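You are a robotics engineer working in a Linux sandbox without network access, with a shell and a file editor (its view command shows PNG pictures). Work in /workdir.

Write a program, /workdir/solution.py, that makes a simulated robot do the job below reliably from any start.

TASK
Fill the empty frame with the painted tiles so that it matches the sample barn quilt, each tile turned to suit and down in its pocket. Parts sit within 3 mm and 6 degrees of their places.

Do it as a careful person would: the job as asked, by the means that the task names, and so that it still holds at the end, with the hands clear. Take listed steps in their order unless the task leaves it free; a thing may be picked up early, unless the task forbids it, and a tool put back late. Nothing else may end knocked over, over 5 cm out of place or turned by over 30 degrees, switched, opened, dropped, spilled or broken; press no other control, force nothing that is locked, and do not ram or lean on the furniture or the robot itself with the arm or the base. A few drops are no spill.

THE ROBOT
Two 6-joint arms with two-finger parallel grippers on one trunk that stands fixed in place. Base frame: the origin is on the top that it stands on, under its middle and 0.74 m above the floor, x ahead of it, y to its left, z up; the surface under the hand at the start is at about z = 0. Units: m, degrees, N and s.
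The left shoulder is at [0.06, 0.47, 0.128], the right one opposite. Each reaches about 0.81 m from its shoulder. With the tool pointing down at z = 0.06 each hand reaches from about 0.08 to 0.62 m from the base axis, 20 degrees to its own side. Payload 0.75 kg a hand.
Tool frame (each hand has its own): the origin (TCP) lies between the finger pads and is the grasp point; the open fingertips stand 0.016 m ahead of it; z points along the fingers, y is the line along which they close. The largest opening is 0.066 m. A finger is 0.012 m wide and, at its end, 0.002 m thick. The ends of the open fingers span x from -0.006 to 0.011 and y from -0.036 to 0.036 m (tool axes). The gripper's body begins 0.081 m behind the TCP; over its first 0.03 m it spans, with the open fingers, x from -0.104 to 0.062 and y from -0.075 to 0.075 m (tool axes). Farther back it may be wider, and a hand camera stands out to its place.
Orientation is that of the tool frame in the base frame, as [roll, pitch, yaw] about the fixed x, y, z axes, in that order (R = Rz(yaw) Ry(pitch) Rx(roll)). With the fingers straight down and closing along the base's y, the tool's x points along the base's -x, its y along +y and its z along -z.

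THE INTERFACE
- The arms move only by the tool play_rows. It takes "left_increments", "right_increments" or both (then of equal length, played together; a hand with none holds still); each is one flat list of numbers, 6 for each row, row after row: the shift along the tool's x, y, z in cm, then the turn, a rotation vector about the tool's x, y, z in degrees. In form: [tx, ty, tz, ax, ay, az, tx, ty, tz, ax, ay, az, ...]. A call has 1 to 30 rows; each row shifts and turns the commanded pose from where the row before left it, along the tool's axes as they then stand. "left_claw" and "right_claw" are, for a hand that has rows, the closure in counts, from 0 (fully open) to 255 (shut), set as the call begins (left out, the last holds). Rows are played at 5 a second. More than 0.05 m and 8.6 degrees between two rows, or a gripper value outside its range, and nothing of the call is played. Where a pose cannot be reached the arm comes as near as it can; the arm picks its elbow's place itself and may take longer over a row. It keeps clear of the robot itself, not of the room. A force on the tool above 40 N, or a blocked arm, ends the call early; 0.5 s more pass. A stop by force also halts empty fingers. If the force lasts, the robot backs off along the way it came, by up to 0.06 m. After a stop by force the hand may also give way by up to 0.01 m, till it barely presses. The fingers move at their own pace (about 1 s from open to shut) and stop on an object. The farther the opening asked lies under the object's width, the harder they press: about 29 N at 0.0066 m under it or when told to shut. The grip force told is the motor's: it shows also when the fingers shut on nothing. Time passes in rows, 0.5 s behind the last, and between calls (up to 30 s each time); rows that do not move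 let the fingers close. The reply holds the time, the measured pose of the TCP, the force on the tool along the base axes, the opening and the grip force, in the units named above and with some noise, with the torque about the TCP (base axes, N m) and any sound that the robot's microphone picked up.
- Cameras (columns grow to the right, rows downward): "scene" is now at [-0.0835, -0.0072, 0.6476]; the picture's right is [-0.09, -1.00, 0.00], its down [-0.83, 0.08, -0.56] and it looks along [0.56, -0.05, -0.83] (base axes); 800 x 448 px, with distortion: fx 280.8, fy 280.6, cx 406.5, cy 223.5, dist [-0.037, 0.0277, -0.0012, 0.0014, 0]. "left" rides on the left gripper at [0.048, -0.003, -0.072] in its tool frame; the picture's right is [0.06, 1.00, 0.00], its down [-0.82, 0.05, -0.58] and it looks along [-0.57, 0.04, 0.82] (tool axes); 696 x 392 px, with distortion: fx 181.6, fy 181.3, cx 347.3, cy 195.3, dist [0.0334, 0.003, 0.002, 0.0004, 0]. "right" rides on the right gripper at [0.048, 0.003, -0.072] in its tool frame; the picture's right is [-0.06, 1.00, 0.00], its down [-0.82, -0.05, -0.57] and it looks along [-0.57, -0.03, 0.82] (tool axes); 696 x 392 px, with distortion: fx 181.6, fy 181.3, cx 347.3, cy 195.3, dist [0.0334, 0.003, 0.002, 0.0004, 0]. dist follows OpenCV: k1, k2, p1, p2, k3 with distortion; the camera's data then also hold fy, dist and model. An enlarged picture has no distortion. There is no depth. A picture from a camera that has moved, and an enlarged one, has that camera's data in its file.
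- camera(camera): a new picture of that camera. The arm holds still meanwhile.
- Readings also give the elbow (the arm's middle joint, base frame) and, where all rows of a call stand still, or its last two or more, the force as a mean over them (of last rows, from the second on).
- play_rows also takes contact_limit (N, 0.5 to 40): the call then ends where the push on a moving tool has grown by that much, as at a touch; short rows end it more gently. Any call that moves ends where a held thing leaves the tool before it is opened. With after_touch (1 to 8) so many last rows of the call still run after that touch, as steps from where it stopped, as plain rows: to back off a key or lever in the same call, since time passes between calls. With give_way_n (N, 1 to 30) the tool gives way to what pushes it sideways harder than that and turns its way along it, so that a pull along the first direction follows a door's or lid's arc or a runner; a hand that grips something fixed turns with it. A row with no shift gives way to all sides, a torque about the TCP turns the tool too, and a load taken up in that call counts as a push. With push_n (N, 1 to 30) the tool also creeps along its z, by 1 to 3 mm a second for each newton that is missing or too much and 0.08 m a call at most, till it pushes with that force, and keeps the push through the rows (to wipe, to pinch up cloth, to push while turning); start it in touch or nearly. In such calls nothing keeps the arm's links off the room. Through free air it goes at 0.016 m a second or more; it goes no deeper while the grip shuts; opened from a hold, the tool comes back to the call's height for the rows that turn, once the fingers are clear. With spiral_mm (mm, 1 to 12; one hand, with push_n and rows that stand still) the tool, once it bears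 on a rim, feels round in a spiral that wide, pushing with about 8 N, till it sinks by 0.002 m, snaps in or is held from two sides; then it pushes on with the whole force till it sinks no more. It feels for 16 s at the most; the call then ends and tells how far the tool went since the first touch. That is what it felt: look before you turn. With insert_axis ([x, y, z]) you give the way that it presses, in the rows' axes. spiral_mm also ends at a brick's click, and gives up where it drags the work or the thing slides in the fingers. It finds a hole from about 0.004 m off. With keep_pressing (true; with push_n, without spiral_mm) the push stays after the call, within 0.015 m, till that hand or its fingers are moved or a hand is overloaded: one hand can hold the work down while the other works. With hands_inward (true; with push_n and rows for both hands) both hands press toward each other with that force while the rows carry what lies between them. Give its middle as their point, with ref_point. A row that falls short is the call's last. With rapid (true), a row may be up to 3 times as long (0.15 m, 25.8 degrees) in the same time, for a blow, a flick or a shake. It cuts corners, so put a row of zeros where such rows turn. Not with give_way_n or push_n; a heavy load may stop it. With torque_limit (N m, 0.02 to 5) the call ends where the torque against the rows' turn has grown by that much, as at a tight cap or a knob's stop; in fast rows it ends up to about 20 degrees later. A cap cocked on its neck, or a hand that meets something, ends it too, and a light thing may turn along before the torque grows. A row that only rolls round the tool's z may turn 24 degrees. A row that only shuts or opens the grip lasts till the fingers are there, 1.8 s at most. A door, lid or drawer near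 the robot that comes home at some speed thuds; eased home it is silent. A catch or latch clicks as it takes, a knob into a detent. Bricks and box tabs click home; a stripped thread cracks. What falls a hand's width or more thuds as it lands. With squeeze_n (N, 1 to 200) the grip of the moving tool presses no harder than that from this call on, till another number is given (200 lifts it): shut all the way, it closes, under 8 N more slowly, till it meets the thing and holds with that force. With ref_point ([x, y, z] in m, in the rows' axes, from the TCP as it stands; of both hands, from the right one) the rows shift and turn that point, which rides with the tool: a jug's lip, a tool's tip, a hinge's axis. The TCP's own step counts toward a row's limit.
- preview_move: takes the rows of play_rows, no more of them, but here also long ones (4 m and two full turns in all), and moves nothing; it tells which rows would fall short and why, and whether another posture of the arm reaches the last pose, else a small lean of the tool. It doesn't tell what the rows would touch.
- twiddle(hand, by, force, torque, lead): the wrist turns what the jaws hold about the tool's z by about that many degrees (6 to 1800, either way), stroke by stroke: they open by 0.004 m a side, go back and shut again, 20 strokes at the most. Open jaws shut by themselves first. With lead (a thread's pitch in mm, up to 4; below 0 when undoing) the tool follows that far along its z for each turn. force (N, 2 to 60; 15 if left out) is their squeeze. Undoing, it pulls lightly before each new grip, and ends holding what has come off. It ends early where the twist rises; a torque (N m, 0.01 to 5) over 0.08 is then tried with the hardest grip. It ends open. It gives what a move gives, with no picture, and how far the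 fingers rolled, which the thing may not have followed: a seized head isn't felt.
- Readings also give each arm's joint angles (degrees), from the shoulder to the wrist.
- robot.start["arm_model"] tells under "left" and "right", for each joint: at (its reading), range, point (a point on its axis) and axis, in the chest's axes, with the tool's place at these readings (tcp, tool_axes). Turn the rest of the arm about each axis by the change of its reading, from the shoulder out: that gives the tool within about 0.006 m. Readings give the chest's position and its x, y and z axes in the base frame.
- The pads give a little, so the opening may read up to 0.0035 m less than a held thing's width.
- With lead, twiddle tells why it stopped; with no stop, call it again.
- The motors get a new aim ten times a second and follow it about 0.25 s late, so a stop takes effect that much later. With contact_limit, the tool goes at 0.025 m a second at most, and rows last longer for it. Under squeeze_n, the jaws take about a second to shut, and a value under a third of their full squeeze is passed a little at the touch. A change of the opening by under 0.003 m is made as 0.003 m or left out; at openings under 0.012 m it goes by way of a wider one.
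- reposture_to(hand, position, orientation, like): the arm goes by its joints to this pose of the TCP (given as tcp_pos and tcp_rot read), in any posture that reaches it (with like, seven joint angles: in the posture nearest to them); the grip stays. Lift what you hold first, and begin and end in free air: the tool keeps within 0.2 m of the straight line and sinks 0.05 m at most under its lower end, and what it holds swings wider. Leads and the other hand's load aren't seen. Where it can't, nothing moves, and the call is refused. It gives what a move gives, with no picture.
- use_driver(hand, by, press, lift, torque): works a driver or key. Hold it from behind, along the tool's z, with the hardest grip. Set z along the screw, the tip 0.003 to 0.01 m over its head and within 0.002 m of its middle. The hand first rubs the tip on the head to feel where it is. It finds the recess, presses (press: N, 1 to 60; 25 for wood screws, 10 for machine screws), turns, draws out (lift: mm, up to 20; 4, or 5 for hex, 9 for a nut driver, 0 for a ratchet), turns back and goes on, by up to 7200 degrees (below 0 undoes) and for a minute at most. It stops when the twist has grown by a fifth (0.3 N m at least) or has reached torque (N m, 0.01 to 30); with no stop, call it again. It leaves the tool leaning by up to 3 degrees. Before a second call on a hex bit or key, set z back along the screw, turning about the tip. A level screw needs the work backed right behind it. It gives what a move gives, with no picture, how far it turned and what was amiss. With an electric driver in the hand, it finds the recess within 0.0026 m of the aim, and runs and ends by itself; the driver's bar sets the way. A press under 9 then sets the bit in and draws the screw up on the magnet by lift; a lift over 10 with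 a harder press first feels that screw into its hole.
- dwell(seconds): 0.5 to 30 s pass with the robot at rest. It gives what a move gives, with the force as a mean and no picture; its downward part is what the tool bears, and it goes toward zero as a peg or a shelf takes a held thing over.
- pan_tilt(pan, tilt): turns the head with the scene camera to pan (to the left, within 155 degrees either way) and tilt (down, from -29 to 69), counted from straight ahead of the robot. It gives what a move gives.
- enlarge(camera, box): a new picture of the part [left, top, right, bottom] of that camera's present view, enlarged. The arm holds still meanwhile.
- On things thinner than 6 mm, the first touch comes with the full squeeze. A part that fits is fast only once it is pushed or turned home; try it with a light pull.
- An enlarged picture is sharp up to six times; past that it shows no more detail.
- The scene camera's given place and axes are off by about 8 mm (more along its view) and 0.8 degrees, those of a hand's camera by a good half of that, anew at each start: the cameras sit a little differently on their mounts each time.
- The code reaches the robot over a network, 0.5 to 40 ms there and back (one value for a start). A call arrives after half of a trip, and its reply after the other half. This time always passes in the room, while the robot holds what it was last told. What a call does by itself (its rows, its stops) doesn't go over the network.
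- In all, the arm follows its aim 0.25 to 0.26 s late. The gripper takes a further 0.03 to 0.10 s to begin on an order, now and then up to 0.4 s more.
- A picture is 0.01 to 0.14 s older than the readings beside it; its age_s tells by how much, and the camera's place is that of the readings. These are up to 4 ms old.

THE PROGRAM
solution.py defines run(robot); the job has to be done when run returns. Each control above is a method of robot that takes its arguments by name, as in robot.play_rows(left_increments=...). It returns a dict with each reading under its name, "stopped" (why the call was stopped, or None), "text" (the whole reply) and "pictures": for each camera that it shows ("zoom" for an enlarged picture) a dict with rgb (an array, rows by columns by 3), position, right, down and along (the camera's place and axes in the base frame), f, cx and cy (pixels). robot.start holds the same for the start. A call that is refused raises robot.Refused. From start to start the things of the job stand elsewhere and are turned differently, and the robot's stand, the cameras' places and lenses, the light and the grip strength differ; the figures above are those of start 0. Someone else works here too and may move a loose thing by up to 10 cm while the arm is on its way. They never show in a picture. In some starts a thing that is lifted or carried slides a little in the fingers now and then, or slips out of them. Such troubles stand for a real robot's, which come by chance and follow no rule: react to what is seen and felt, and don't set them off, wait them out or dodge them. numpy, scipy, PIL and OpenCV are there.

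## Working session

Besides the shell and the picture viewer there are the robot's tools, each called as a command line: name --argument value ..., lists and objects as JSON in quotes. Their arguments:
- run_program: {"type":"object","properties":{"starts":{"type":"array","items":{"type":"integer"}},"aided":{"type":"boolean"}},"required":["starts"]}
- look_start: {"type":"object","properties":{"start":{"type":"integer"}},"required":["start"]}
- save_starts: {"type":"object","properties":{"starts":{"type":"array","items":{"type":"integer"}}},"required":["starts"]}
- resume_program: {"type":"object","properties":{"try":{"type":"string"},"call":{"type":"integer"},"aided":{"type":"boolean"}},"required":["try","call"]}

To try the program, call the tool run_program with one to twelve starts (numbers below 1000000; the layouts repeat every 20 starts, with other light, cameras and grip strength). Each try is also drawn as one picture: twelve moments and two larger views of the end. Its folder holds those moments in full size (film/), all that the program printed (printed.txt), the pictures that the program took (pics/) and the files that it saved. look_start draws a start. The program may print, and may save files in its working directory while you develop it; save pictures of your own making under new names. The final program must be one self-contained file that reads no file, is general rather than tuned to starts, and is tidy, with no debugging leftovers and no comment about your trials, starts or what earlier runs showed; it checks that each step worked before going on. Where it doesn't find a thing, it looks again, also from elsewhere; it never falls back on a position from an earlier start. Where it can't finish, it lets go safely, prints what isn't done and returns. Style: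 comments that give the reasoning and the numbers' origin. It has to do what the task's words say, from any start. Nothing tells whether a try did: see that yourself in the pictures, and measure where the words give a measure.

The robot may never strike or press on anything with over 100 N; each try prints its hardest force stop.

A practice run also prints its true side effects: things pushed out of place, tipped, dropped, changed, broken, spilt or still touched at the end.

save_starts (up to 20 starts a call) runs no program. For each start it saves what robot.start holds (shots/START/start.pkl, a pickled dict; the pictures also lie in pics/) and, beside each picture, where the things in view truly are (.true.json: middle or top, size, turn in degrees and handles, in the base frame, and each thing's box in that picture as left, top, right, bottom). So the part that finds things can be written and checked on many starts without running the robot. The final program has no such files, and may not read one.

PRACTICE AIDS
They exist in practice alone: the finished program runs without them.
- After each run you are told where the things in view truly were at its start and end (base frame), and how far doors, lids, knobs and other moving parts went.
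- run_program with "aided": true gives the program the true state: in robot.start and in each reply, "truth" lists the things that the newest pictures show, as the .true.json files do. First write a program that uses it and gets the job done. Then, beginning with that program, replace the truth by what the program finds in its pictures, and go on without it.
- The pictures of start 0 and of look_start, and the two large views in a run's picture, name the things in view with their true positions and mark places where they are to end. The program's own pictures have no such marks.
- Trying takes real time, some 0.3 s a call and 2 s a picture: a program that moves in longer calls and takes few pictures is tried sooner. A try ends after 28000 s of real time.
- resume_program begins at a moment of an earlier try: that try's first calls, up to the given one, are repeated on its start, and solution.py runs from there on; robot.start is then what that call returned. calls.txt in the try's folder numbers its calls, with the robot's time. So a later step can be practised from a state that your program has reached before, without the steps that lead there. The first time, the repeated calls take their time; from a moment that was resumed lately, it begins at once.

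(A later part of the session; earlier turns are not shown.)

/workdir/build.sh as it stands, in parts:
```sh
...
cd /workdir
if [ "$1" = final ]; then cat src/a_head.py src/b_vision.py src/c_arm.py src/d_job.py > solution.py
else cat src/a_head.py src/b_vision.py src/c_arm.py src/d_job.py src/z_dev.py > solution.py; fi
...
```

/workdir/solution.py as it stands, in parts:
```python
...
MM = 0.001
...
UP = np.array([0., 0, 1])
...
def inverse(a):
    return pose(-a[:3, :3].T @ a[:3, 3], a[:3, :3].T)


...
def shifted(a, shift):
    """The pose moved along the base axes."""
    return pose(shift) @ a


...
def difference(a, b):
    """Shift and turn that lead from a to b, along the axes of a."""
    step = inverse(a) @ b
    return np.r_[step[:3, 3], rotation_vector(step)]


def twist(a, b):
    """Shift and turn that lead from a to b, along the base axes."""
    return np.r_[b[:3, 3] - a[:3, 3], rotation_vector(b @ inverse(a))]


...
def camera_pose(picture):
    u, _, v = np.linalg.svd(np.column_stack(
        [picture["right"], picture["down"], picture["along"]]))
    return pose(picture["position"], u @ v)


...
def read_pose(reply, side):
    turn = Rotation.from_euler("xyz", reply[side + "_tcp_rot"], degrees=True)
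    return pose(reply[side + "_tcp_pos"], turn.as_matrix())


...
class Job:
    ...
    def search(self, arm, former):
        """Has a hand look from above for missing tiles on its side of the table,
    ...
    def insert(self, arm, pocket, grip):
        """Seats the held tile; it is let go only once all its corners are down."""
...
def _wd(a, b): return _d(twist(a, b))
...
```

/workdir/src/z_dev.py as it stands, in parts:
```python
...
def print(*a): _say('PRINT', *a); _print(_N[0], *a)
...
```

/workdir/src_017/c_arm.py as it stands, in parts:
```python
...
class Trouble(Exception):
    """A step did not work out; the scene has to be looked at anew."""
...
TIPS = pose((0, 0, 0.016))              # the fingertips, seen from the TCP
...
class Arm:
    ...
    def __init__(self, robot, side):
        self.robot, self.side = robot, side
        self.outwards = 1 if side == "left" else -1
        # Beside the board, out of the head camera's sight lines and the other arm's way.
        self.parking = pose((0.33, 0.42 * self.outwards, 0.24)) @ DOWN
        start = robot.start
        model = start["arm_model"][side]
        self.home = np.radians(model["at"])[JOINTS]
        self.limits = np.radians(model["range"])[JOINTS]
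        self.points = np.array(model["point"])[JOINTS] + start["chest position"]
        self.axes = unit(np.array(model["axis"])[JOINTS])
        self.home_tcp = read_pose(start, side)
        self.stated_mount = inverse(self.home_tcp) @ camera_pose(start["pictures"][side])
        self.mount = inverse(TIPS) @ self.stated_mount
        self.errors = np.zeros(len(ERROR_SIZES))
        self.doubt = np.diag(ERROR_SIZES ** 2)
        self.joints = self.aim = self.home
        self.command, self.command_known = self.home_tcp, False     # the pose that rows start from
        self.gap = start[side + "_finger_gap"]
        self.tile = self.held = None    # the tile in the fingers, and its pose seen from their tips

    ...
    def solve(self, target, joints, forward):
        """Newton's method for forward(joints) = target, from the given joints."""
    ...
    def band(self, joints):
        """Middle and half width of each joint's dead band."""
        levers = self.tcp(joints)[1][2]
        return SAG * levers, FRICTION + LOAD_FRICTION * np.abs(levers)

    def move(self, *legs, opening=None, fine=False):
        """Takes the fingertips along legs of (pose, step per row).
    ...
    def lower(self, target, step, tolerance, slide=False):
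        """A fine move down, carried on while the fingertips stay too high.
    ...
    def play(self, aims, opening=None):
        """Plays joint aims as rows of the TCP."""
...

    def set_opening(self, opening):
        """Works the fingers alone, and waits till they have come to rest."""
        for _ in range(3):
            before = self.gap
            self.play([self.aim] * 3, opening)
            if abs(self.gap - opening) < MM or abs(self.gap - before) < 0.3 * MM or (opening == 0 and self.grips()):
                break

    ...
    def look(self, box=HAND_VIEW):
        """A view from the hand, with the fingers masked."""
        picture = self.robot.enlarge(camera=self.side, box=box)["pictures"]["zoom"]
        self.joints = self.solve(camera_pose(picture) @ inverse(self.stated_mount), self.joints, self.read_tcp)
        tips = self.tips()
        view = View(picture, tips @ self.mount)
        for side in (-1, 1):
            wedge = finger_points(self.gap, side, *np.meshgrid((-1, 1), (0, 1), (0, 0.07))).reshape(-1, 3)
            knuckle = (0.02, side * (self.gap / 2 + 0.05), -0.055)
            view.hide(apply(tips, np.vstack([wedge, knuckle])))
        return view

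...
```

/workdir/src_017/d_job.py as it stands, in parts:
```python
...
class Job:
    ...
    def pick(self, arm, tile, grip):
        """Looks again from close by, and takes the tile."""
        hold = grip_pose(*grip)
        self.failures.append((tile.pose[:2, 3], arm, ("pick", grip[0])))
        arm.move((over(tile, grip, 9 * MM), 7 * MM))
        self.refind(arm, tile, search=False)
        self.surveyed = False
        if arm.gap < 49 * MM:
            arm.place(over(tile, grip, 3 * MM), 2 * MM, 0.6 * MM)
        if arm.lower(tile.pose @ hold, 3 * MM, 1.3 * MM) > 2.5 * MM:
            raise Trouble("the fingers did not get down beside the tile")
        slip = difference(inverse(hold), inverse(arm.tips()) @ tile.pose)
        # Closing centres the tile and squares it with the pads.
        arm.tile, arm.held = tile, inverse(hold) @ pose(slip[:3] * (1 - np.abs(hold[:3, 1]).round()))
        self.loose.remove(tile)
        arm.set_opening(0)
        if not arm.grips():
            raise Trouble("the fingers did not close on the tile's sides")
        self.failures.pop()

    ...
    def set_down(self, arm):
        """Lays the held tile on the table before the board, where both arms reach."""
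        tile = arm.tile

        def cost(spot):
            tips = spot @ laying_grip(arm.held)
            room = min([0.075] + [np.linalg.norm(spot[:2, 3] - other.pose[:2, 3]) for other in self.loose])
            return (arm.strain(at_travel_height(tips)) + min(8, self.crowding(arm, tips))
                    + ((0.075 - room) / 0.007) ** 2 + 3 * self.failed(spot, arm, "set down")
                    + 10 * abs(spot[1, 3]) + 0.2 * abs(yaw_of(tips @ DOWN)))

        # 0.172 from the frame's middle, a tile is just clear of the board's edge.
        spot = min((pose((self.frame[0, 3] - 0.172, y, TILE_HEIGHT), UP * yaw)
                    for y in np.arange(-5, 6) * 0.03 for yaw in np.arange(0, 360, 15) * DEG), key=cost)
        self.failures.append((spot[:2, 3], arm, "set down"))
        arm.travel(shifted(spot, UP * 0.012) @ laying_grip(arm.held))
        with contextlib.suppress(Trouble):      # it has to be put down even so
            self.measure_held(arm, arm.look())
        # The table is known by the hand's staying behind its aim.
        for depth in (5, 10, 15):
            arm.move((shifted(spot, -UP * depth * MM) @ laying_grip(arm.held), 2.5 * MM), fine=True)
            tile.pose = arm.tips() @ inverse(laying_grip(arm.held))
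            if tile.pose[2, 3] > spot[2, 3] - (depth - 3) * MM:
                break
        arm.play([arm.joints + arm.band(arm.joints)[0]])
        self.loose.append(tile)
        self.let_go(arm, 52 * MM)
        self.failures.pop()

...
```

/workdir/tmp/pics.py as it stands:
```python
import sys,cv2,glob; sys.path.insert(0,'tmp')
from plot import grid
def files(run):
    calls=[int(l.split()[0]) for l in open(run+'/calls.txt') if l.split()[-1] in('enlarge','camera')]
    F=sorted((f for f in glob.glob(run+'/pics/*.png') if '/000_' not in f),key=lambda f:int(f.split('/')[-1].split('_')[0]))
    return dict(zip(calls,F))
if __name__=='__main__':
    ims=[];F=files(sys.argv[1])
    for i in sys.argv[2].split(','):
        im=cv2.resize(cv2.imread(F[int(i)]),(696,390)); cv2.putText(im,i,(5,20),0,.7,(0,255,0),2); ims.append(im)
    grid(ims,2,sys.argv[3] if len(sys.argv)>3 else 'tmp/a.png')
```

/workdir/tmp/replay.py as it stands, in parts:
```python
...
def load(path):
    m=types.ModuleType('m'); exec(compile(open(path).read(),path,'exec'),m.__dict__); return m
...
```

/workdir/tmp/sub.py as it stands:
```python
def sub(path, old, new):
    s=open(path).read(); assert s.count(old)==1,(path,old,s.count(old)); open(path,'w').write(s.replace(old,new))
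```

```bash
cd /workdir; awk '$1>=255 && $1<=290' runs/017_start72/trace.txt | cut -c1-190;  awk '$1>=98 && $1<=104' runs/014_start34/trace.txt | cut -c1-190; awk '$1>=121 && $1<=127' runs/014_start38/trace.txt | cut -c1-190; python - <<'E'
import pickle,numpy as np
np.set_printoptions(precision=2,suppress=True,linewidth=200)
s,L=pickle.load(open('runs/017_start72/log.pkl','rb'))
for i in range(258,264):
    n,k,r=L[i-1]
    if n=='play_rows':
        print(i,np.array(k['right_increments']).reshape(-1,6)); print(r['right_joint angles'],r['right_tcp_pos'],r['right_contact_force'],r['right_torque'])
E
```

```text
256   move r [ 372. -142.   58.] err [-0.3 -0.2  1.8  0.2 -0.1  0.2] el 84 F [0.5, 1.1, 1.9] gap 38.8  4
257     tile 0.98 52 [-0.9  0.3  1.4 -0.2 -0.   0.4] z 65.6
257   held [-1.  -0.4 -6.3] change [-1.  -0.4 -1.3 -0.3 -0.  -0.4] 
257   frame r 0.9 65 [ 0.2  0.2 -0.1 -0.1 -0.1  0.1]
257 TRY (0, 3) right close y el 84 tilt 4 1
258   slide 1 gap [1.9 3. ] far [-0.8 -1.8] z [21.1 23.1 23.3 25.3] yaw 0.1 err [0.2 0.8 0.1] el 85 F [1.0, 1.0, 2.3]
259   slide 1 gap [2.2 2.8] far [-1.1 -1.7] z [13.4 15.4 15.6 17.6] yaw 0.0 err [-0.1  0.6 -0.1] el 86 F [0.8, 1.9, 2.9]
260   slide 1 gap [1.8 3. ] far [-0.6 -1.9] z [11.  13.  13.2 15.2] yaw -0.1 err [0.3 0.8 2.8] el 86 F [-0.9, 0.0, 7.4]
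261   slide 1 gap [2.5 3.3] far [-1.3 -2.3] z [ 9.4 11.3 11.7 13.6] yaw -0.2 err [-0.4  1.2  3.5] el 86 F [-0.2, 0.0, 8.0]
262   slide 1 gap [3.  3.5] far [-1.7 -2.5] z [ 8.4 10.4 10.8 12.8] yaw -0.2 err [-0.8  1.4  3.3] el 86 F [-0.7, 2.6, 7.9]
263   slide 3 gap [1.8 3.5] far [-0.9 -2.3] z [5.3 6.4 6.7 7.7] yaw 0.2 err [-1.6  3.   7. ] el 86 F [-3.7, -2.6, 12.7]
264     tile 0.95 40 [-0.6  0.   1.4 -0.5 -0.8 -0.2] z 40.4
264   held [-1.6 -0.5 -7.7] change [-0.6 -0.1 -1.4 -0.5  0.8  0.2] RESULT gap [0.5 4.2] far [ 0.5 -3.2] z [6.5 6.9 7.6 8. ] yaw -0.0
265   move r [ 375. -139.   54.] err [-0.9 -0.5  0.5 -0.3 -0.   0.1] el 84 F [2.2, 1.7, -4.0] gap 38.8  1
266     tile 0.92 49 [ 0.  -0.   0.  -0.5 -0.1  0.2] z 61.9
266   held [-1.6 -0.5 -7.7] change [-0.   0.  -0.  -0.5  0.1 -0.2] 
266   frame r 0.95 54 [ 0.3  0.3  0.2 -0.  -0.   0.1]
266 TRY (0, 3) right close y el 84 tilt 2 1.5
267   slide 1 gap [3.2 2.4] far [-2.1 -1.3] z [21.7 23.7 23.8 25.8] yaw -0.1 err [-1.1  0.3  0.6] el 85 F [1.4, 1.4, 2.4]
268   slide 1 gap [1.8 2.4] far [-0.7 -1.3] z [14.6 16.6 16.7 18.7] yaw -0.1 err [0.3 0.3 1. ] el 85 F [0.2, 0.8, 3.2]
269   slide 1 gap [2.6 1.4] far [-1.5 -0.3] z [ 9.1 11.1 11.2 13.2] yaw -0.1 err [-0.5 -0.7  0.8] el 86 F [1.4, 1.3, 2.7]
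270   slide 3 gap [2.3 2.1] far [-1.3 -1. ] z [5.  6.1 6.4 7.5] yaw 0.1 err [-2.   1.7  6.7] el 87 F [-3.4, -1.8, 16.2]
271     tile 0.98 41 [-0.3 -0.2  0.8  1.8 -1.   0.2] z 39.4
271   held [-1.9 -0.3 -8.5] change [-0.3  0.1 -0.8  1.8  1.  -0.4] RESULT gap [0.3 3.6] far [ 0.4 -2.2] z [4.8 5.1 7.5 7.8] yaw 0.4
272   move r [ 375. -141.   54.] err [ 0.3  1.2 -1.4 -0.1  0.  -0.1] el 84 F [-0.3, 0.3, -5.0] gap 38.9  1
273     tile 0.98 53 [-0.1 -0.  -0.1  0.1  0.2  0. ] z 60.5
273   held [-2.  -0.3 -8.4] change [-0.1  0.   0.1  0.1 -0.2 -0. ] 
273   frame r 0.86 49 [-0.1  0.4 -0.3 -0.  -0.1  0.1]
273 TRY (0, 3) right close y el 84 tilt 4 1
274   slide 1 gap [2.6 3.1] far [-1.4 -2. ] z [21.  22.8 23.2 25.1] yaw -0.0 err [-0.5  1.  -0.1] el 83 F [-6.5, -6.7, -1.1]
275   slide 1 gap [2.8 2.2] far [-1.7 -1. ] z [13.  15.1 15.3 17.3] yaw 0.1 err [-0.7  0.  -0.4] el 84 F [0.3, -0.5, 2.4]
276   slide 1 gap [2.4 0.8] far [-1.2  0.2] z [ 7.3  9.4  9.3 11.4] yaw -0.1 err [-0.2 -1.3 -0.9] el 84 F [-1.2, -0.1, 2.1]
277   slide 3 gap [1.6 1.9] far [-0.7 -0.7] z [6.1 7.  7.3 8.3] yaw 0.2 err [-1.4  1.5  7.6] el 85 F [-2.5, -3.0, 16.1]
278     tile 0.95 39 [-0.1 -0.   0.6  0.8 -0.7 -0.1] z 39.9
278   held [-2.2 -0.3 -8.9] change [-0.1  0.  -0.6  0.8  0.7  0.1] RESULT gap [0. 3.] far [ 0.9 -1.8] z [5.9 6.3 7.8 8.1] yaw 0.1
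279   move r [ 375. -141.   53.] err [-1.3 -0.3  0.5 -0.3  0.   0.2] el 82 F [-0.1, 0.5, -3.4] gap 38.9  1
280     tile 1.0 53 [-0.1 -0.  -0.  -0.2  0.3  0.2] z 62.0
280   held [-2.2 -0.2 -8.9] change [-0.1  0.   0.  -0.2 -0.3 -0.2] 
280   frame r 0.91 42 [ 0.1  0.1 -0.   0.   0.1  0.1]
280 TRY (0, 3) right close y el 82 tilt 3 2
281   slide 1 gap [1.2 2.8] far [-0.1 -1.7] z [23.3 25.2 25.5 27.4] yaw -0.0 err [0.8 0.7 2.3] el 82 F [-3.0, -1.8, 1.5]
282   slide 1 gap [2.8 2.3] far [-1.8 -1.1] z [13.2 15.3 15.4 17.5] yaw 0.1 err [-0.7  0.1 -0.3] el 83 F [-0.6, 1.4, 3.1]
283   slide 1 gap [2.4 1.2] far [-1.  -0.3] z [ 8.4 10.5 10.5 12.6] yaw -0.3 err [-0.2 -0.8  0.2] el 83 F [0.4, 0.0, 2.7]
284   slide 3 gap [ 2.3 -0.3] far [-1.5  1.4] z [2.2 3.3 3.1 4.2] yaw 0.2 err [-2.1 -0.6  3.6] el 84 F [-4.8, -3.2, 11.4]
285     tile 0.97 39 [ 0.   0.1 -0.   0.1 -0.1 -0.2] z 35.5
285   held [-2.2 -0.3 -8.9] change [ 0.  -0.1  0.   0.1  0.1  0.2] RESULT gap [0.6 0.8] far [0.3 0.3] z [1.6 2.5 2.6 3.5] yaw 0.1
286   claw 43 42.8 0.1 [ 375.  -144.6   27.1]
287   move r [ 375. -145.   55.] err [-0.9 -0.5 -0.1  0.1 -0.  -0.1] el 82 F [0.6, 0.4, -4.5] gap 43.0  2
288     tile 0.98 51 [-0.8 -0.5 -0.5 -0.1  0.  -0. ] z 33.2
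288 CONFIRM True
289   move r [ 330. -420.  240.] err [-0.6  0.2  0.9  0.1 -0.2  0.2] el 97 F [-0.4, 0.2, -3.8] gap 43.0  3
98     tile 1.0 56 [-0.2  0.3 -0.1 -0.3  0.1 -0.1] z 63.3
98   held [-0.1 -0.2 -7.1] change [ 0.3 -0.2  0.1  0.1 -0.3  0.1] 
98   frame r 0.9 64 [ 0.4  0.1  0.  -0.  -0.2  0. ]
98 TRY (0, 3) right close x el 63 tilt 4 1
99   slide 1 gap [2.  1.9] far [-0.8 -0.9] z [20.6 22.8 22.4 24.6] yaw -0.2 err [ 0.1 -0.1 -0.5] el 64 F [-1.2, 0.0, 2.0]
100   slide 1 gap [2.8 1.6] far [-1.4 -0.7] z [10.2 12.3 12.2 14.3] yaw -0.3 err [-0.5 -0.3 -3.3] el 65 F [2.7, 3.0, 2.3]
101   slide 1 gap [2.8 2.3] far [-1.5 -1.4] z [ 6.7  8.9  8.7 10.9] yaw -0.3 err [-0.5  0.3 -1.5] el 66 F [2.0, 2.5, 2.5]
102   slide 3 gap [-0.7  1.9] far [ 1.8 -0.9] z [4.9 5.8 6.4 7.3] yaw -0.0 err [1.  1.5 6.6] el 66 F [-5.6, -6.6, 8.0]
103     tile 0.98 45 [ 0.  -0.1 -0.1 -0.1  0.3 -0.1] z 39.4
103   held [-0.1 -0.2 -6.9] change [-0.1  0.   0.1  0.3 -0.1  0.1] RESULT gap [0.4 1.7] far [ 0.7 -0.7] z [4.9 6.  6.3 7.4] yaw -0.0
104   move r [383. -32.  56.] err [ 0.3 -0.5 -0.6  0.2 -0.2  0. ] el 64 F [-0.1, -0.4, -4.3] gap 38.9  1
121     tile 1.0 56 [-0.1  0.4  0.8 -0.1 -0.1 -0. ] z 62.7
121   held [ 0.6 -0.2 -6.3] change [ 0.5 -0.2 -0.8 -0.1 -0.1  0. ] 
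121   frame r 0.89 66 [ 0.6 -0.1 -0.1 -0.1 -0.2  0. ]
121 TRY (0, 3) right close x el 60 tilt 4 1
122   slide 1 gap [1.7 2.1] far [-0.6 -1. ] z [21.4 23.5 23.4 25.6] yaw 0.1 err [0.4 0.  0.4] el 61 F [0.8, 1.5, 2.7]
123   slide 1 gap [1.4 2.2] far [-0.3 -1.2] z [13.6 15.7 15.6 17.7] yaw -0.1 err [0.7 0.2 0.1] el 61 F [-0.6, 1.1, 2.4]
124   slide 1 gap [2.2 1.9] far [-1.  -0.9] z [ 8.  10.2 10.  12.2] yaw -0.2 err [-0.  -0.1 -0.2] el 62 F [2.0, 2.9, 1.3]
125   slide 3 gap [0.6 2.4] far [ 0.3 -1.3] z [5.3 6.3 6.7 7.7] yaw 0.1 err [-0.4  1.9  7. ] el 62 F [-5.5, -5.1, 6.1]
126     tile 0.98 45 [-0.  -0.1  0.1  0.3 -0.  -0.2] z 39.3
126   held [ 0.5 -0.2 -6.5] change [-0.1 -0.  -0.1 -0.   0.3  0.2] RESULT gap [0.2 1.6] far [ 0.9 -0.6] z [4.8 5.7 6.5 7.5] yaw -0.1
127   move r [383. -31.  56.] err [-0.8  0.5 -0.8 -0.  -0.3  0.1] el 61 F [1.7, 2.5, -4.1] gap 38.9  1
258 [[ 0.14 -0.08 -0.12  0.29  0.24  0.1 ]
 [ 0.01  0.02  0.23 -0.04 -0.04  0.11]
 [ 0.    0.02  0.24 -0.04 -0.05  0.1 ]
 [ 0.01  0.03  0.23 -0.03 -0.04  0.1 ]
 [ 0.01  0.02  0.24 -0.04 -0.04  0.1 ]
 [-0.   -0.   -0.    0.   -0.   -0.  ]]
[43.6, 25.9, 0.0, 84.9, 3.5, 70.7, -136.3] [0.3851, -0.1445, 0.0656] [1.0, 1.0, 2.3] [-0.11, 0.09, 0.02]
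259 [[ 0.02 -0.07 -0.01  0.15  0.16 -0.16]
 [ 0.01  0.03  0.19 -0.04 -0.03  0.04]
 [ 0.01  0.02  0.19 -0.05 -0.04  0.03]
 [ 0.01  0.03  0.19 -0.05 -0.03  0.04]
 [ 0.    0.02  0.19 -0.04 -0.03  0.03]
 [ 0.    0.   -0.   -0.    0.    0.  ]]
[43.6, 26.5, 0.0, 85.6, 3.5, 69.5, -136.3] [0.3848, -0.1447, 0.0579] [0.8, 1.9, 2.9] [-0.14, 0.13, -0.03]
260 [[ 0.03 -0.01  0.01  0.06  0.25 -0.34]
 [ 0.01  0.02  0.17 -0.06 -0.05  0.01]
 [ 0.02  0.03  0.17 -0.07 -0.04  0.01]
 [ 0.02  0.02  0.18 -0.06 -0.04  0.01]
 [-0.   -0.   -0.    0.   -0.    0.  ]]
[43.6, 26.7, 0.0, 85.8, 3.5, 69.1, -136.3] [0.3852, -0.1445, 0.0555] [-0.9, 0.0, 7.4] [-0.29, 0.04, 0.03]
261 [[-0.05 -0.14 -0.28  0.36  0.07  0.15]
 [-0.    0.01  0.08 -0.03 -0.04 -0.01]
 [-0.    0.02  0.08 -0.04 -0.03 -0.01]
 [ 0.    0.01  0.09 -0.03 -0.04 -0.01]
 [ 0.    0.02  0.08 -0.03 -0.04 -0.01]
 [ 0.    0.01  0.09 -0.03 -0.04 -0.01]
 [ 0.01  0.02  0.08 -0.04 -0.04 -0.01]
 [-0.   -0.    0.    0.    0.    0.  ]]
[43.6, 26.7, 0.0, 86.1, 3.7, 68.6, -136.2] [0.3845, -0.1442, 0.0539] [-0.2, 0.0, 8.0] [-0.3, 0.01, 0.0]
262 [[-0.02 -0.06 -0.34  0.14  0.39  0.08]
 [ 0.01  0.02  0.08 -0.06 -0.05 -0.03]
 [ 0.02  0.03  0.09 -0.06 -0.04 -0.04]
 [ 0.01  0.02  0.08 -0.06 -0.05 -0.03]
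 [ 0.02  0.02  0.08 -0.06 -0.05 -0.03]
 [ 0.01  0.03  0.09 -0.06 -0.04 -0.04]
 [ 0.   -0.   -0.    0.   -0.    0.  ]]
[43.7, 26.7, 0.0, 86.2, 3.7, 68.5, -136.2] [0.3841, -0.144, 0.053] [-0.7, 2.6, 7.9] [-0.26, 0.02, -0.05]
263 [[-0.02 -0.29 -1.13  0.96  0.67  0.1 ]
 [ 0.09  0.09 -0.   -0.02  0.02 -0.03]
 [ 0.08  0.09 -0.01 -0.03  0.02 -0.03]
 [ 0.09  0.09 -0.01 -0.03  0.02 -0.03]
 [ 0.09  0.09 -0.   -0.03  0.02 -0.03]
 [ 0.09  0.1  -0.01 -0.03  0.02 -0.03]
 [ 0.08  0.09 -0.01 -0.02  0.01 -0.03]
 [-0.1   0.16  0.8  -0.55 -0.55  0.06]
 [ 0.01  0.    0.15 -0.06 -0.06  0.01]
 [ 0.01  0.01  0.15 -0.06 -0.06  0.  ]
 [ 0.01 -0.    0.15 -0.06 -0.06  0.01]
 [ 0.01  0.    0.14 -0.06 -0.07  0.  ]
 [-0.11 -0.11  0.01 -0.01 -0.    0.04]
 [-0.07 -0.07  0.14 -0.39  0.39  0.02]
 [-0.08 -0.07  0.13 -0.37  0.4   0.01]
 [-0.07 -0.08  0.13 -0.38  0.4   0.01]
 [-0.07 -0.07  0.13 -0.36  0.4   0.01]
 [-0.   -0.   -0.    0.    0.   -0.  ]]
[44.5, 27.1, 0.0, 86.3, 1.6, 67.9, -134.9] [0.3846, -0.1436, 0.0489] [-3.7, -2.6, 12.7] [0.07, 0.13, -0.09]
```

```bash
cd /workdir; cat > tmp/creep.py <<'E'
import pickle,numpy as np,sys
sys.path.insert(0,'tmp')
from replay import load
m=load('solution.py')
np.set_printoptions(precision=2,suppress=True,linewidth=200)
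s,L=pickle.load(open('runs/'+sys.argv[1]+'/log.pkl','rb'))
side=sys.argv[2]
mount=m.inverse(m.read_pose(s,side))@m.camera_pose(s['pictures'][side])
prev=None
for i in range(int(sys.argv[3]),int(sys.argv[4])):
    n,k,r=L[i-1]
    if n=='play_rows': prev=m.read_pose(r,side); print(i,n,r['time_s'],prev[:3,3]*1e3)
    else:
        p=m.camera_pose(r['pictures']['zoom'])@m.inverse(mount); print(i,n,m._wd(prev,p),r['pictures']['zoom'].get('age_s'))
E
python tmp/creep.py 017_start72 right 256 290
```

```text
256 play_rows 544.4 [ 383.5 -145.7   75.5]
257 enlarge [ 1.8  1.  -0.6  0.1 -0.2 -0. ] 0.031
258 play_rows 546.4 [ 385.1 -144.5   65.6]
259 play_rows 548.1 [ 384.8 -144.7   57.9]
260 play_rows 549.7 [ 385.2 -144.5   55.5]
261 play_rows 551.8 [ 384.5 -144.2   53.9]
262 play_rows 553.8 [ 384.1 -144.    53. ]
263 play_rows 557.9 [ 384.6 -143.6   48.9]
264 enlarge [ 1.6  0.9 -0.6  0.1 -0.2 -0. ] 0.022
265 play_rows 560.1 [ 385.3 -143.2   70.2]
266 enlarge [ 1.7  0.8 -0.5  0.1 -0.2 -0.1] 0.045
267 play_rows 562.0 [ 384.5 -145.    64.8]
268 play_rows 563.8 [ 385.9 -145.    57.7]
269 play_rows 565.3 [ 385.1 -146.    52.2]
270 play_rows 569.7 [ 384.9 -144.9   47.3]
271 enlarge [ 1.7  0.9 -0.8  0.1 -0.2 -0. ] 0.041
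272 play_rows 571.9 [ 386.9 -142.9   68.3]
273 enlarge [ 1.7  1.  -0.6  0.1 -0.1  0. ] 0.041
274 play_rows 573.7 [ 385.3 -143.8   63.3]
275 play_rows 575.4 [ 385.2 -144.7   55.5]
276 play_rows 577.0 [ 385.7 -145.9   49.7]
277 play_rows 580.8 [ 385.7 -144.5   47.5]
278 enlarge [ 1.4  0.9 -0.7  0.1 -0.1  0. ] 0.05
279 play_rows 583.0 [ 385.8 -143.9   69.3]
280 enlarge [ 1.7  1.  -0.5  0.  -0.2 -0. ] 0.029
281 play_rows 584.7 [ 387.2 -144.    65.2]
282 play_rows 586.5 [ 385.7 -144.5   55.2]
283 play_rows 588.0 [ 386.3 -145.4   50.4]
284 play_rows 592.4 [ 385.6 -146.3   43.1]
285 enlarge [ 1.6  0.9 -0.6  0.1 -0.2  0. ] 0.042
286 play_rows 594.6 [ 386.9 -147.    43.1]
287 play_rows 597.0 [ 386.  -147.6   71. ]
288 enlarge [ 1.6  0.9 -0.4  0.  -0.1 -0. ] 0.038
289 play_rows 603.9 [ 344.9 -420.6  256.7]
```

```bash
cd /workdir; cat > tmp/creep2.py <<'E'
import pickle,numpy as np,sys,glob
sys.path.insert(0,'tmp')
from replay import load
m=load('solution.py')
np.set_printoptions(precision=2,suppress=True,linewidth=200)
for d in sorted(glob.glob('runs/'+sys.argv[1])):
  s,L=pickle.load(open(d+'/log.pkl','rb'))
  for side in ('left','right'):
    mount=m.inverse(m.read_pose(s,side))@m.camera_pose(s['pictures'][side])
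    prev=None; D=[]
    for n,k,r in L:
        if side+'_tcp_pos' in r and n!='enlarge': prev=m.read_pose(r,side)
        elif n=='enlarge' and k['camera']==side:
            p=m.camera_pose(r['pictures']['zoom'])@m.inverse(mount); v=m.difference(prev,p); D.append(np.r_[v[:3]/m.MM,v[3:]/m.DEG])
    D=np.array(D); print(d[5:],side,len(D),D.mean(0),D.std(0))
E
python tmp/creep2.py '017_*'; python tmp/creep2.py '014_*'; python - <<'E'
import pickle
s,L=pickle.load(open('/workdir/runs/017_start72/log.pkl','rb'))
print({k:v for k,v in s['pictures']['right'].items() if k!='rgb'}); print({k:v for k,v in s.items() if k.startswith('right')}); print(L[256]); print(s['arm_model']['right'])
E
```

```text
017_start69 left 46 [-0.5  -0.06 -0.02 -0.1   0.12  0.01] [0.38 0.38 0.16 0.07 0.08 0.03]
017_start69 right 55 [-0.15 -0.89  0.22 -0.04  0.07  0.  ] [0.43 0.38 0.15 0.08 0.08 0.03]
017_start70 left 52 [ 0.82  0.06  0.18 -0.01  0.06  0.02] [0.59 0.5  0.17 0.04 0.04 0.03]
017_start70 right 43 [0.57 0.22 0.2  0.03 0.02 0.  ] [0.51 0.48 0.19 0.04 0.04 0.03]
017_start71 left 36 [-0.05  0.69  0.62  0.01  0.09  0.02] [0.48 0.57 0.18 0.07 0.1  0.03]
017_start71 right 61 [-0.3   0.31  0.22  0.01  0.1  -0.04] [0.42 0.46 0.2  0.09 0.09 0.03]
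017_start72 left 48 [ 0.31 -0.73 -0.12  0.03  0.11  0.06] [0.59 0.56 0.21 0.08 0.08 0.03]
017_start72 right 101 [ 0.96 -0.38  0.43  0.02  0.07 -0.  ] [0.67 0.69 0.18 0.07 0.08 0.03]
017_start73 left 50 [ 0.54  0.07  0.05  0.03 -0.01  0.05] [0.57 0.37 0.16 0.04 0.04 0.03]
017_start73 right 48 [ 0.81  0.13  0.07  0.02 -0.01 -0.04] [0.53 0.56 0.18 0.04 0.04 0.03]
017_start74 left 53 [ 0.36 -0.23 -0.18 -0.01 -0.01  0.  ] [0.35 0.46 0.15 0.04 0.05 0.03]
017_start74 right 45 [ 0.23 -0.19 -0.04 -0.02  0.08  0.  ] [0.42 0.53 0.17 0.05 0.04 0.03]
017_start75 left 46 [ 0.31  0.19 -0.12  0.01 -0.06  0.04] [0.55 0.48 0.19 0.05 0.05 0.03]
017_start75 right 53 [ 0.35  0.56 -0.56  0.03 -0.02  0.04] [0.48 0.58 0.15 0.04 0.05 0.03]
017_start76 left 45 [ 0.44  0.11  0.05  0.02 -0.01 -0.05] [0.44 0.42 0.13 0.05 0.05 0.03]
017_start76 right 59 [ 0.35  0.63 -0.03 -0.06 -0.    0.03] [0.47 0.4  0.17 0.05 0.05 0.03]
017_start77 left 48 [-0.43  0.77 -0.04 -0.04 -0.03  0.03] [0.57 0.57 0.17 0.06 0.05 0.03]
017_start77 right 64 [-0.68  0.01  0.17 -0.01 -0.08  0.01] [0.54 0.65 0.16 0.06 0.04 0.03]
017_start78 left 50 [-0.3   0.23  0.24  0.04  0.06  0.04] [0.39 0.35 0.17 0.07 0.06 0.03]
017_start78 right 45 [-0.75  0.06 -0.09  0.03  0.02  0.01] [0.38 0.51 0.16 0.06 0.07 0.03]
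017_start79 left 34 [ 0.5  -0.75 -0.24 -0.01 -0.02 -0.02] [0.61 0.6  0.18 0.05 0.05 0.03]
017_start79 right 62 [ 0.79 -0.19 -0.02  0.08  0.03  0.04] [0.54 0.65 0.15 0.04 0.04 0.03]
017_start80 left 52 [ 0.06  0.75  0.25 -0.01  0.01 -0.05] [0.46 0.42 0.17 0.04 0.04 0.03]
017_start80 right 59 [-0.24  0.46 -0.06 -0.    0.05  0.02] [0.38 0.44 0.18 0.05 0.05 0.03]
014_start23 left 40 [-0.32 -0.13 -0.27  0.   -0.01  0.02] [0.45 0.37 0.16 0.03 0.03 0.03]
014_start23 right 57 [-0.33 -0.31 -0.04  0.02 -0.02 -0.02] [0.4  0.48 0.19 0.04 0.04 0.03]
014_start27 left 35 [ 0.51 -0.26 -0.16 -0.03  0.05 -0.01] [0.4  0.44 0.14 0.04 0.04 0.03]
014_start27 right 55 [0.25 0.48 0.24 0.   0.01 0.01] [0.43 0.44 0.16 0.04 0.04 0.03]
014_start32 left 55 [-0.37 -0.69  0.09 -0.03 -0.06 -0.01] [0.42 0.56 0.2  0.05 0.04 0.03]
014_start32 right 53 [ 0.05 -0.78 -0.    0.02  0.01 -0.03] [0.48 0.54 0.2  0.04 0.04 0.03]
014_start33 left 55 [ 0.26 -0.23  0.29 -0.06  0.08 -0.02] [0.62 0.51 0.17 0.08 0.09 0.04]
014_start33 right 54 [ 0.61  0.28  0.02 -0.03  0.15 -0.01] [0.76 0.63 0.16 0.08 0.09 0.03]
014_start34 left 50 [-0.59 -0.2   0.03  0.02 -0.02  0.02] [0.5  0.44 0.19 0.04 0.04 0.03]
014_start34 right 51 [-0.48 -0.42  0.01 -0.06 -0.05 -0.04] [0.45 0.48 0.19 0.04 0.04 0.03]
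014_start35 left 122 [ 0.25  0.3   0.29  0.04 -0.   -0.05] [0.34 0.34 0.15 0.03 0.04 0.03]
014_start35 right 170 [-0.11  0.33 -0.14  0.04 -0.05  0.02] [0.36 0.49 0.15 0.03 0.04 0.03]
014_start38 left 53 [0.21 0.46 0.04 0.03 0.05 0.04] [0.5  0.55 0.18 0.1  0.09 0.03]
014_start38 right 48 [ 0.08  0.74  0.13  0.05  0.08 -0.07] [0.57 0.37 0.22 0.1  0.09 0.03]
014_start39 left 35 [ 0.21  0.17  0.13 -0.01 -0.03 -0.03] [0.44 0.4  0.14 0.03 0.03 0.03]
014_start39 right 63 [ 0.09  0.63 -0.04 -0.06  0.05  0.04] [0.52 0.34 0.17 0.03 0.04 0.03]
014_start42 left 45 [ 0.05  0.54  0.22  0.01 -0.1   0.01] [0.4  0.46 0.15 0.05 0.07 0.03]
014_start42 right 48 [-0.08  0.46 -0.   -0.05 -0.01  0.  ] [0.51 0.49 0.17 0.06 0.06 0.03]
014_start45 left 58 [-0.22  0.55  0.06  0.   -0.03  0.04] [0.41 0.37 0.17 0.03 0.03 0.03]
014_start45 right 39 [-0.74  0.02 -0.19  0.03 -0.04  0.01] [0.32 0.48 0.16 0.03 0.04 0.03]
014_start46 left 43 [ 0.24  0.26 -0.07 -0.04 -0.07 -0.03] [0.4  0.43 0.16 0.05 0.05 0.03]
014_start46 right 53 [ 0.12  0.74  0.04 -0.01 -0.03  0.05] [0.55 0.43 0.16 0.09 0.05 0.03]
014_start51 left 41 [-0.19  0.95  0.45 -0.01  0.01 -0.03] [0.53 0.62 0.21 0.05 0.04 0.03]
014_start51 right 66 [-0.17  0.66 -0.26 -0.03  0.05  0.01] [0.56 0.54 0.17 0.05 0.05 0.03]
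{'position': array([ 0.2901, -0.1009,  0.2911]), 'right': array([ 0.054 ,  0.9984, -0.0138]), 'down': array([ 0.8212, -0.0366,  0.5694]), 'along': array([ 0.568 , -0.0421, -0.8219]), 'f': 181.6, 'cx': 347.3, 'cy': 195.3, 'fy': 181.3, 'dist': array([0.0334, 0.003 , 0.002 , 0.0004, 0.    ]), 'model': 'radial', 'age_s': 0.041}
{'right_tcp_pos': [0.3362, -0.1049, 0.2188], 'right_tcp_rot': [-179.2, -0.5, -179.7], 'right_contact_force': [-0.3, -0.7, -0.8], 'right_torque': [0.02, -0.01, 0.01], 'right_finger_gap': 0.066, 'right_finger_force': 0.0, 'right_joint angles': [52.9, 21.0, 0.0, 63.0, 0.0, 97.1, 52.5], 'right_elbow': [0.158, -0.3397, 0.387]}
('enlarge', {'camera': 'right', 'box': [150, 20, 545, 242]}, {'stopped': None, 'text': '1.79 times; it has an f, cx and cy of its own', '1.79 times; it has an f, cx and cy of its own': '', 'pictures': {'zoom': {'position': array([ 0.4361, -0.1504,  0.1438]), 'right': array([-0.0786, -0.9967, -0.0178]), 'down': array([-0.7791,  0.0503,  0.6249]), 'along': array([-0.622 ,  0.0629, -0.7805]), 'f': 325.0, 'cx': 348.0, 'cy': 306.1, 'age_s': 0.031}}})
{'at': [52.9, 20.96, 0.0, 62.96, -0.02, 97.06, 52.55], 'range': [[-175.0, 175.0], [-104.0, 70.0], [0.0, 0.0], [2.0, 178.0], [-175.0, 175.0], [-105.0, 126.0], [-175.0, 175.0]], 'point': [[0.06, -0.47, -0.048], [0.06, -0.47, 0.0], [0.06, -0.47, 0.0], [0.1583, -0.3401, 0.2589], [0.2782, -0.1814, 0.2801], [0.3382, -0.1021, 0.2907], [0.3372, -0.1036, 0.186]], 'axis': [[0.0, 0.0, 1.0], [-0.7976, 0.6032, 0.0], [0.0, 0.0, 0.0], [-0.7976, 0.6032, 0.0], [0.5998, 0.7931, 0.106], [-0.7976, 0.6032, -0.0003], [-0.0101, -0.0138, -0.9999]], 'slides': [False, False, False, False, False, False, False], 'tcp': [0.3363, -0.1049, 0.091], 'tool_axes': [[-0.9999, -0.0053, 0.0094], [-0.0054, 0.9999, -0.0137], [-0.0093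, -0.0138, -0.9999]]}
```

```bash
cd /workdir; cat > tmp/creep3.py <<'E'
import pickle,numpy as np,sys,glob
sys.path.insert(0,'tmp')
from replay import load
m=load('solution.py')
np.set_printoptions(precision=2,suppress=True,linewidth=200)
allres=[]
for d in sorted(glob.glob('runs/'+sys.argv[1])):
  s,L=pickle.load(open(d+'/log.pkl','rb'))
  for side in ('left','right'):
    mount=m.inverse(m.read_pose(s,side))@m.camera_pose(s['pictures'][side])
    prev=None; D=[]; A=[]; idx=[]
    for i,(n,k,r) in enumerate(L):
        if side+'_tcp_pos' in r and n!='enlarge': prev=m.read_pose(r,side)
        elif n=='enlarge' and k['camera']==side:
            p=m.camera_pose(r['pictures']['zoom'])@m.inverse(mount); v=m.twist(prev,p); D.append(np.r_[v[:3]/m.MM,v[3:]/m.DEG]); A.append(np.hstack([np.eye(3),prev[:3,:3]])); idx.append(i+1)
    D=np.array(D); A=np.array(A); out=[]
    R=np.zeros_like(D)
    for sl in (slice(0,3),slice(3,6)):
        x=np.linalg.lstsq(np.vstack([A.reshape(-1,6),0.05*np.eye(6)]),np.r_[D[:,sl].ravel(),np.zeros(6)],rcond=None)[0]; R[:,sl]=D[:,sl]-A@x; out.append(x)
    allres.append(R)
    print(d[5:],side[0],out[0],out[1],'res',R.std(0),'max',np.abs(R[:,:3]).max().round(1),idx[np.abs(R[:,:3]).max(1).argmax()])
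R=np.vstack(allres); print(np.percentile(np.linalg.norm(R[:,:3],axis=1),[50,90,99,100]))
E
python tmp/creep3.py '017_*'
```

```text
017_start69 l [-0.54 -0.02  0.51 -0.56 -0.12  0.53] [-0.05 -0.08  0.01 -0.11  0.12  0.02] res [0.14 0.15 0.16 0.03 0.03 0.03] max 0.5 206
017_start69 r [-0.33  0.43 -0.14 -0.04 -0.89  0.09] [-0.06 -0.09  0.   -0.05  0.05  0.01] res [0.17 0.14 0.15 0.03 0.03 0.03] max 0.5 45
017_start70 l [ 0.76  0.15  0.32  0.91 -0.08  0.53] [ 0.04 -0.01 -0.03  0.    0.05 -0.01] res [0.15 0.17 0.16 0.03 0.03 0.03] max 0.4 12
017_start70 r [ 0.6  -0.39  0.09  0.58  0.47  0.28] [ 0.03 -0.01 -0.04  0.03  0.04 -0.03] res [0.19 0.14 0.16 0.03 0.03 0.03] max 0.5 294
017_start71 l [ 0.26 -0.7   0.09  0.11  0.58  0.61] [ 0.05 -0.11 -0.08  0.03  0.07 -0.08] res [0.16 0.13 0.16 0.03 0.03 0.03] max 0.4 116
017_start71 r [-0.28 -0.54  0.19 -0.35  0.41  0.46] [ 0.04 -0.11 -0.04  0.02  0.12 -0.08] res [0.14 0.16 0.2  0.03 0.03 0.03] max 0.5 329
017_start72 l [ 0.22  0.78  0.23  0.26 -0.64  0.15] [ 0.04 -0.09  0.03  0.03  0.1   0.07] res [0.17 0.15 0.17 0.03 0.03 0.03] max 0.4 534
017_start72 r [ 0.78  0.54 -0.11  0.88 -0.46  0.32] [ 0.04 -0.09  0.03  0.03  0.07  0.03] res [0.15 0.14 0.16 0.03 0.03 0.03] max 0.5 30
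017_start73 l [ 0.65  0.35  0.57  0.76 -0.24  0.6 ] [ 0.02  0.03  0.01  0.03 -0.02  0.05] res [0.14 0.13 0.14 0.03 0.03 0.03] max 0.4 144
017_start73 r [ 0.7  -0.27 -0.04  0.78  0.26 -0.01] [ 0.03  0.02 -0.    0.03 -0.   -0.05] res [0.17 0.16 0.17 0.03 0.03 0.03] max 0.4 210
017_start74 l [ 0.32  0.47  0.05  0.5  -0.31 -0.14] [-0.04 -0.02 -0.   -0.03 -0.01  0.  ] res [0.13 0.15 0.14 0.03 0.03 0.03] max 0.4 234
017_start74 r [ 0.63  0.15  0.17  0.35 -0.18  0.08] [-0.04 -0.03  0.04 -0.03  0.08  0.05] res [0.15 0.14 0.17 0.03 0.03 0.03] max 0.4 20
017_start75 l [ 0.59 -0.35  0.45  0.37  0.26  0.3 ] [ 0.02  0.05 -0.01  0.01 -0.06  0.04] res [0.15 0.17 0.17 0.03 0.03 0.03] max 0.5 58
017_start75 r [ 0.1  -0.74  0.07  0.27  0.67 -0.44] [ 0.03  0.04  0.03  0.04 -0.02  0.07] res [0.14 0.15 0.14 0.03 0.03 0.03] max 0.4 70
017_start76 l [ 0.54 -0.32  0.24  0.61  0.33  0.27] [-0.05 -0.04  0.01 -0.01  0.   -0.04] res [0.16 0.16 0.13 0.03 0.02 0.03] max 0.4 289
017_start76 r [ 0.16 -0.57  0.06  0.3   0.71  0.1 ] [-0.05 -0.04  0.04 -0.07 -0.01  0.08] res [0.16 0.15 0.17 0.03 0.03 0.03] max 0.4 328
017_start77 l [-0.5  -0.56  0.22 -0.55  0.77  0.06] [ 0.02  0.05 -0.04 -0.03 -0.03 -0.  ] res [0.17 0.17 0.15 0.03 0.03 0.03] max 0.5 17
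017_start77 r [-0.83 -0.07  0.31 -0.78 -0.07  0.53] [ 0.02  0.06 -0.03 -0.01 -0.08 -0.02] res [0.18 0.16 0.17 0.03 0.03 0.03] max 0.6 94
017_start78 l [-0.38 -0.32  0.33 -0.29  0.31  0.59] [ 0.06 -0.04  0.12  0.05  0.05  0.15] res [0.16 0.14 0.16 0.03 0.03 0.03] max 0.4 150
017_start78 r [-0.61  0.12 -0.15 -0.7  -0.01 -0.23] [ 0.07 -0.03  0.1   0.02  0.03  0.11] res [0.14 0.11 0.15 0.03 0.03 0.03] max 0.4 316
017_start79 l [ 0.51  0.69  0.1   0.39 -0.83 -0.09] [ 0.05 -0.01  0.01 -0.   -0.03 -0.01] res [0.15 0.12 0.13 0.03 0.03 0.03] max 0.4 249
017_start79 r [ 0.81  0.13 -0.17  0.85 -0.12 -0.18] [ 0.04 -0.01 -0.02  0.08  0.03  0.02] res [0.15 0.15 0.15 0.03 0.03 0.03] max 0.4 98
017_start80 l [ 0.09 -0.57  0.15  0.07  0.76  0.33] [-0.03 -0.02 -0.03 -0.01  0.01 -0.08] res [0.15 0.16 0.15 0.03 0.03 0.03] max 0.5 197
017_start80 r [-0.32 -0.45 -0.04 -0.34  0.48 -0.08] [-0.05 -0.03 -0.06 -0.01  0.05 -0.04] res [0.15 0.15 0.16 0.03 0.03 0.03] max 0.4 433
[0.23 0.39 0.52 0.67]
```

```bash
cd /workdir; cat > tmp/creep4.py <<'E'
import pickle,numpy as np,sys,glob,re
sys.path.insert(0,'tmp')
from replay import load
m=load('solution.py')
np.set_printoptions(precision=2,suppress=True,linewidth=200)
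X=[];Y=[]
for d in sorted(sum((glob.glob('runs/'+g) for g in sys.argv[1:]),[])):
  s,L=pickle.load(open(d+'/log.pkl','rb'))
  for side in ('left','right'):
    mount=m.inverse(m.read_pose(s,side))@m.camera_pose(s['pictures'][side])
    prev=None; D=[]; A=[]
    for i,(n,k,r) in enumerate(L):
        if side+'_tcp_pos' in r and n!='enlarge': prev=m.read_pose(r,side)
        elif n=='enlarge' and k['camera']==side:
            p=m.camera_pose(r['pictures']['zoom'])@m.inverse(mount); v=m.twist(prev,p); D.append(v[:3]/m.MM); A.append(np.hstack([np.eye(3),prev[:3,:3]]))
    x=np.linalg.lstsq(np.vstack([np.reshape(A,(-1,6)),0.05*np.eye(6)]),np.r_[np.ravel(D),np.zeros(6)],rcond=None)[0]
    E=np.array([re.search(r'err \[(.*?)\]',l)[1].split()[:3] for l in open(d+'/trace.txt') if 'move '+side[0] in l and 'fine' not in l and '240.]' not in l],float)
    X.append(x[:3]); Y.append(np.median(E,0))
X=np.array(X);Y=np.array(Y)
for k in range(3): print(k,np.corrcoef(X[:,k],Y[:,k])[0,1],np.polyfit(X[:,k],Y[:,k],1),X[:,k].std(),Y[:,k].std())
E
python tmp/creep4.py '017_*' '014_*'
```

```text
0 -0.0939033760011006 [-0.02  0.17] 0.48869153851457814 0.12773059213307777
1 -0.0834888035486537 [-0.04  0.  ] 0.4456619701032513 0.19754350786598884
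2 0.042199347055346545 [0.05 0.2 ] 0.1901510615207781 0.20986933765771715
```

```bash
cd /workdir; cat > tmp/e30.py <<'E'
import sys; sys.path.insert(0,'tmp')
from sub import sub
sub('src/c_arm.py','''        self.stated_mount = inverse(self.home_tcp) @ camera_pose(start["pictures"][side])
        self.mount = inverse(TIPS) @ self.stated_mount
''','''        self.mount = inverse(self.home_tcp @ TIPS) @ camera_pose(start["pictures"][side])
''')
sub('src/c_arm.py','''        """A view from the hand, with the fingers masked."""
''','''        """A view from the hand, with the fingers masked. It is placed by the arm's
        readings, which moves go by; the picture's own place differs by up to 2 mm."""
''')
sub('src/c_arm.py','''        self.joints = self.solve(camera_pose(picture) @ inverse(self.stated_mount), self.joints, self.read_tcp)
''','')
sub('src/c_arm.py','''    def set_opening(self, opening):
''','''    def relax(self):
        """Takes the lead off the joints' aims, so that the hand neither presses nor creeps on."""
        self.play([self.joints + self.band(self.joints)[0]])

    def set_opening(self, opening):
''')
sub('src/d_job.py','''        arm.play([arm.joints + arm.band(arm.joints)[0]])
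''','''        arm.relax()
''')
sub('src/d_job.py','''        if arm.lower(tile.pose @ hold, 3 * MM, 1.3 * MM) > 2.5 * MM:
            raise Trouble("the fingers did not get down beside the tile")
''','''        high = arm.lower(tile.pose @ hold, 3 * MM, 1.3 * MM)
        if high > 2.5 * MM:
            raise Trouble("the fingers did not get down beside the tile")
        if high < -2 * MM:      # a stretched arm may overshoot
            arm.move((shifted(tile.pose @ hold, -UP * 0.5 * MM), 1.5 * MM), fine=True)
        arm.relax()
''')
E
cat tmp/sub.py; python tmp/e30.py; ./build.sh; grep -n "stated_mount" solution.py
```

```text
def sub(path, old, new):
    s=open(path).read(); assert s.count(old)==1,(path,old,s.count(old)); open(path,'w').write(s.replace(old,new))
```

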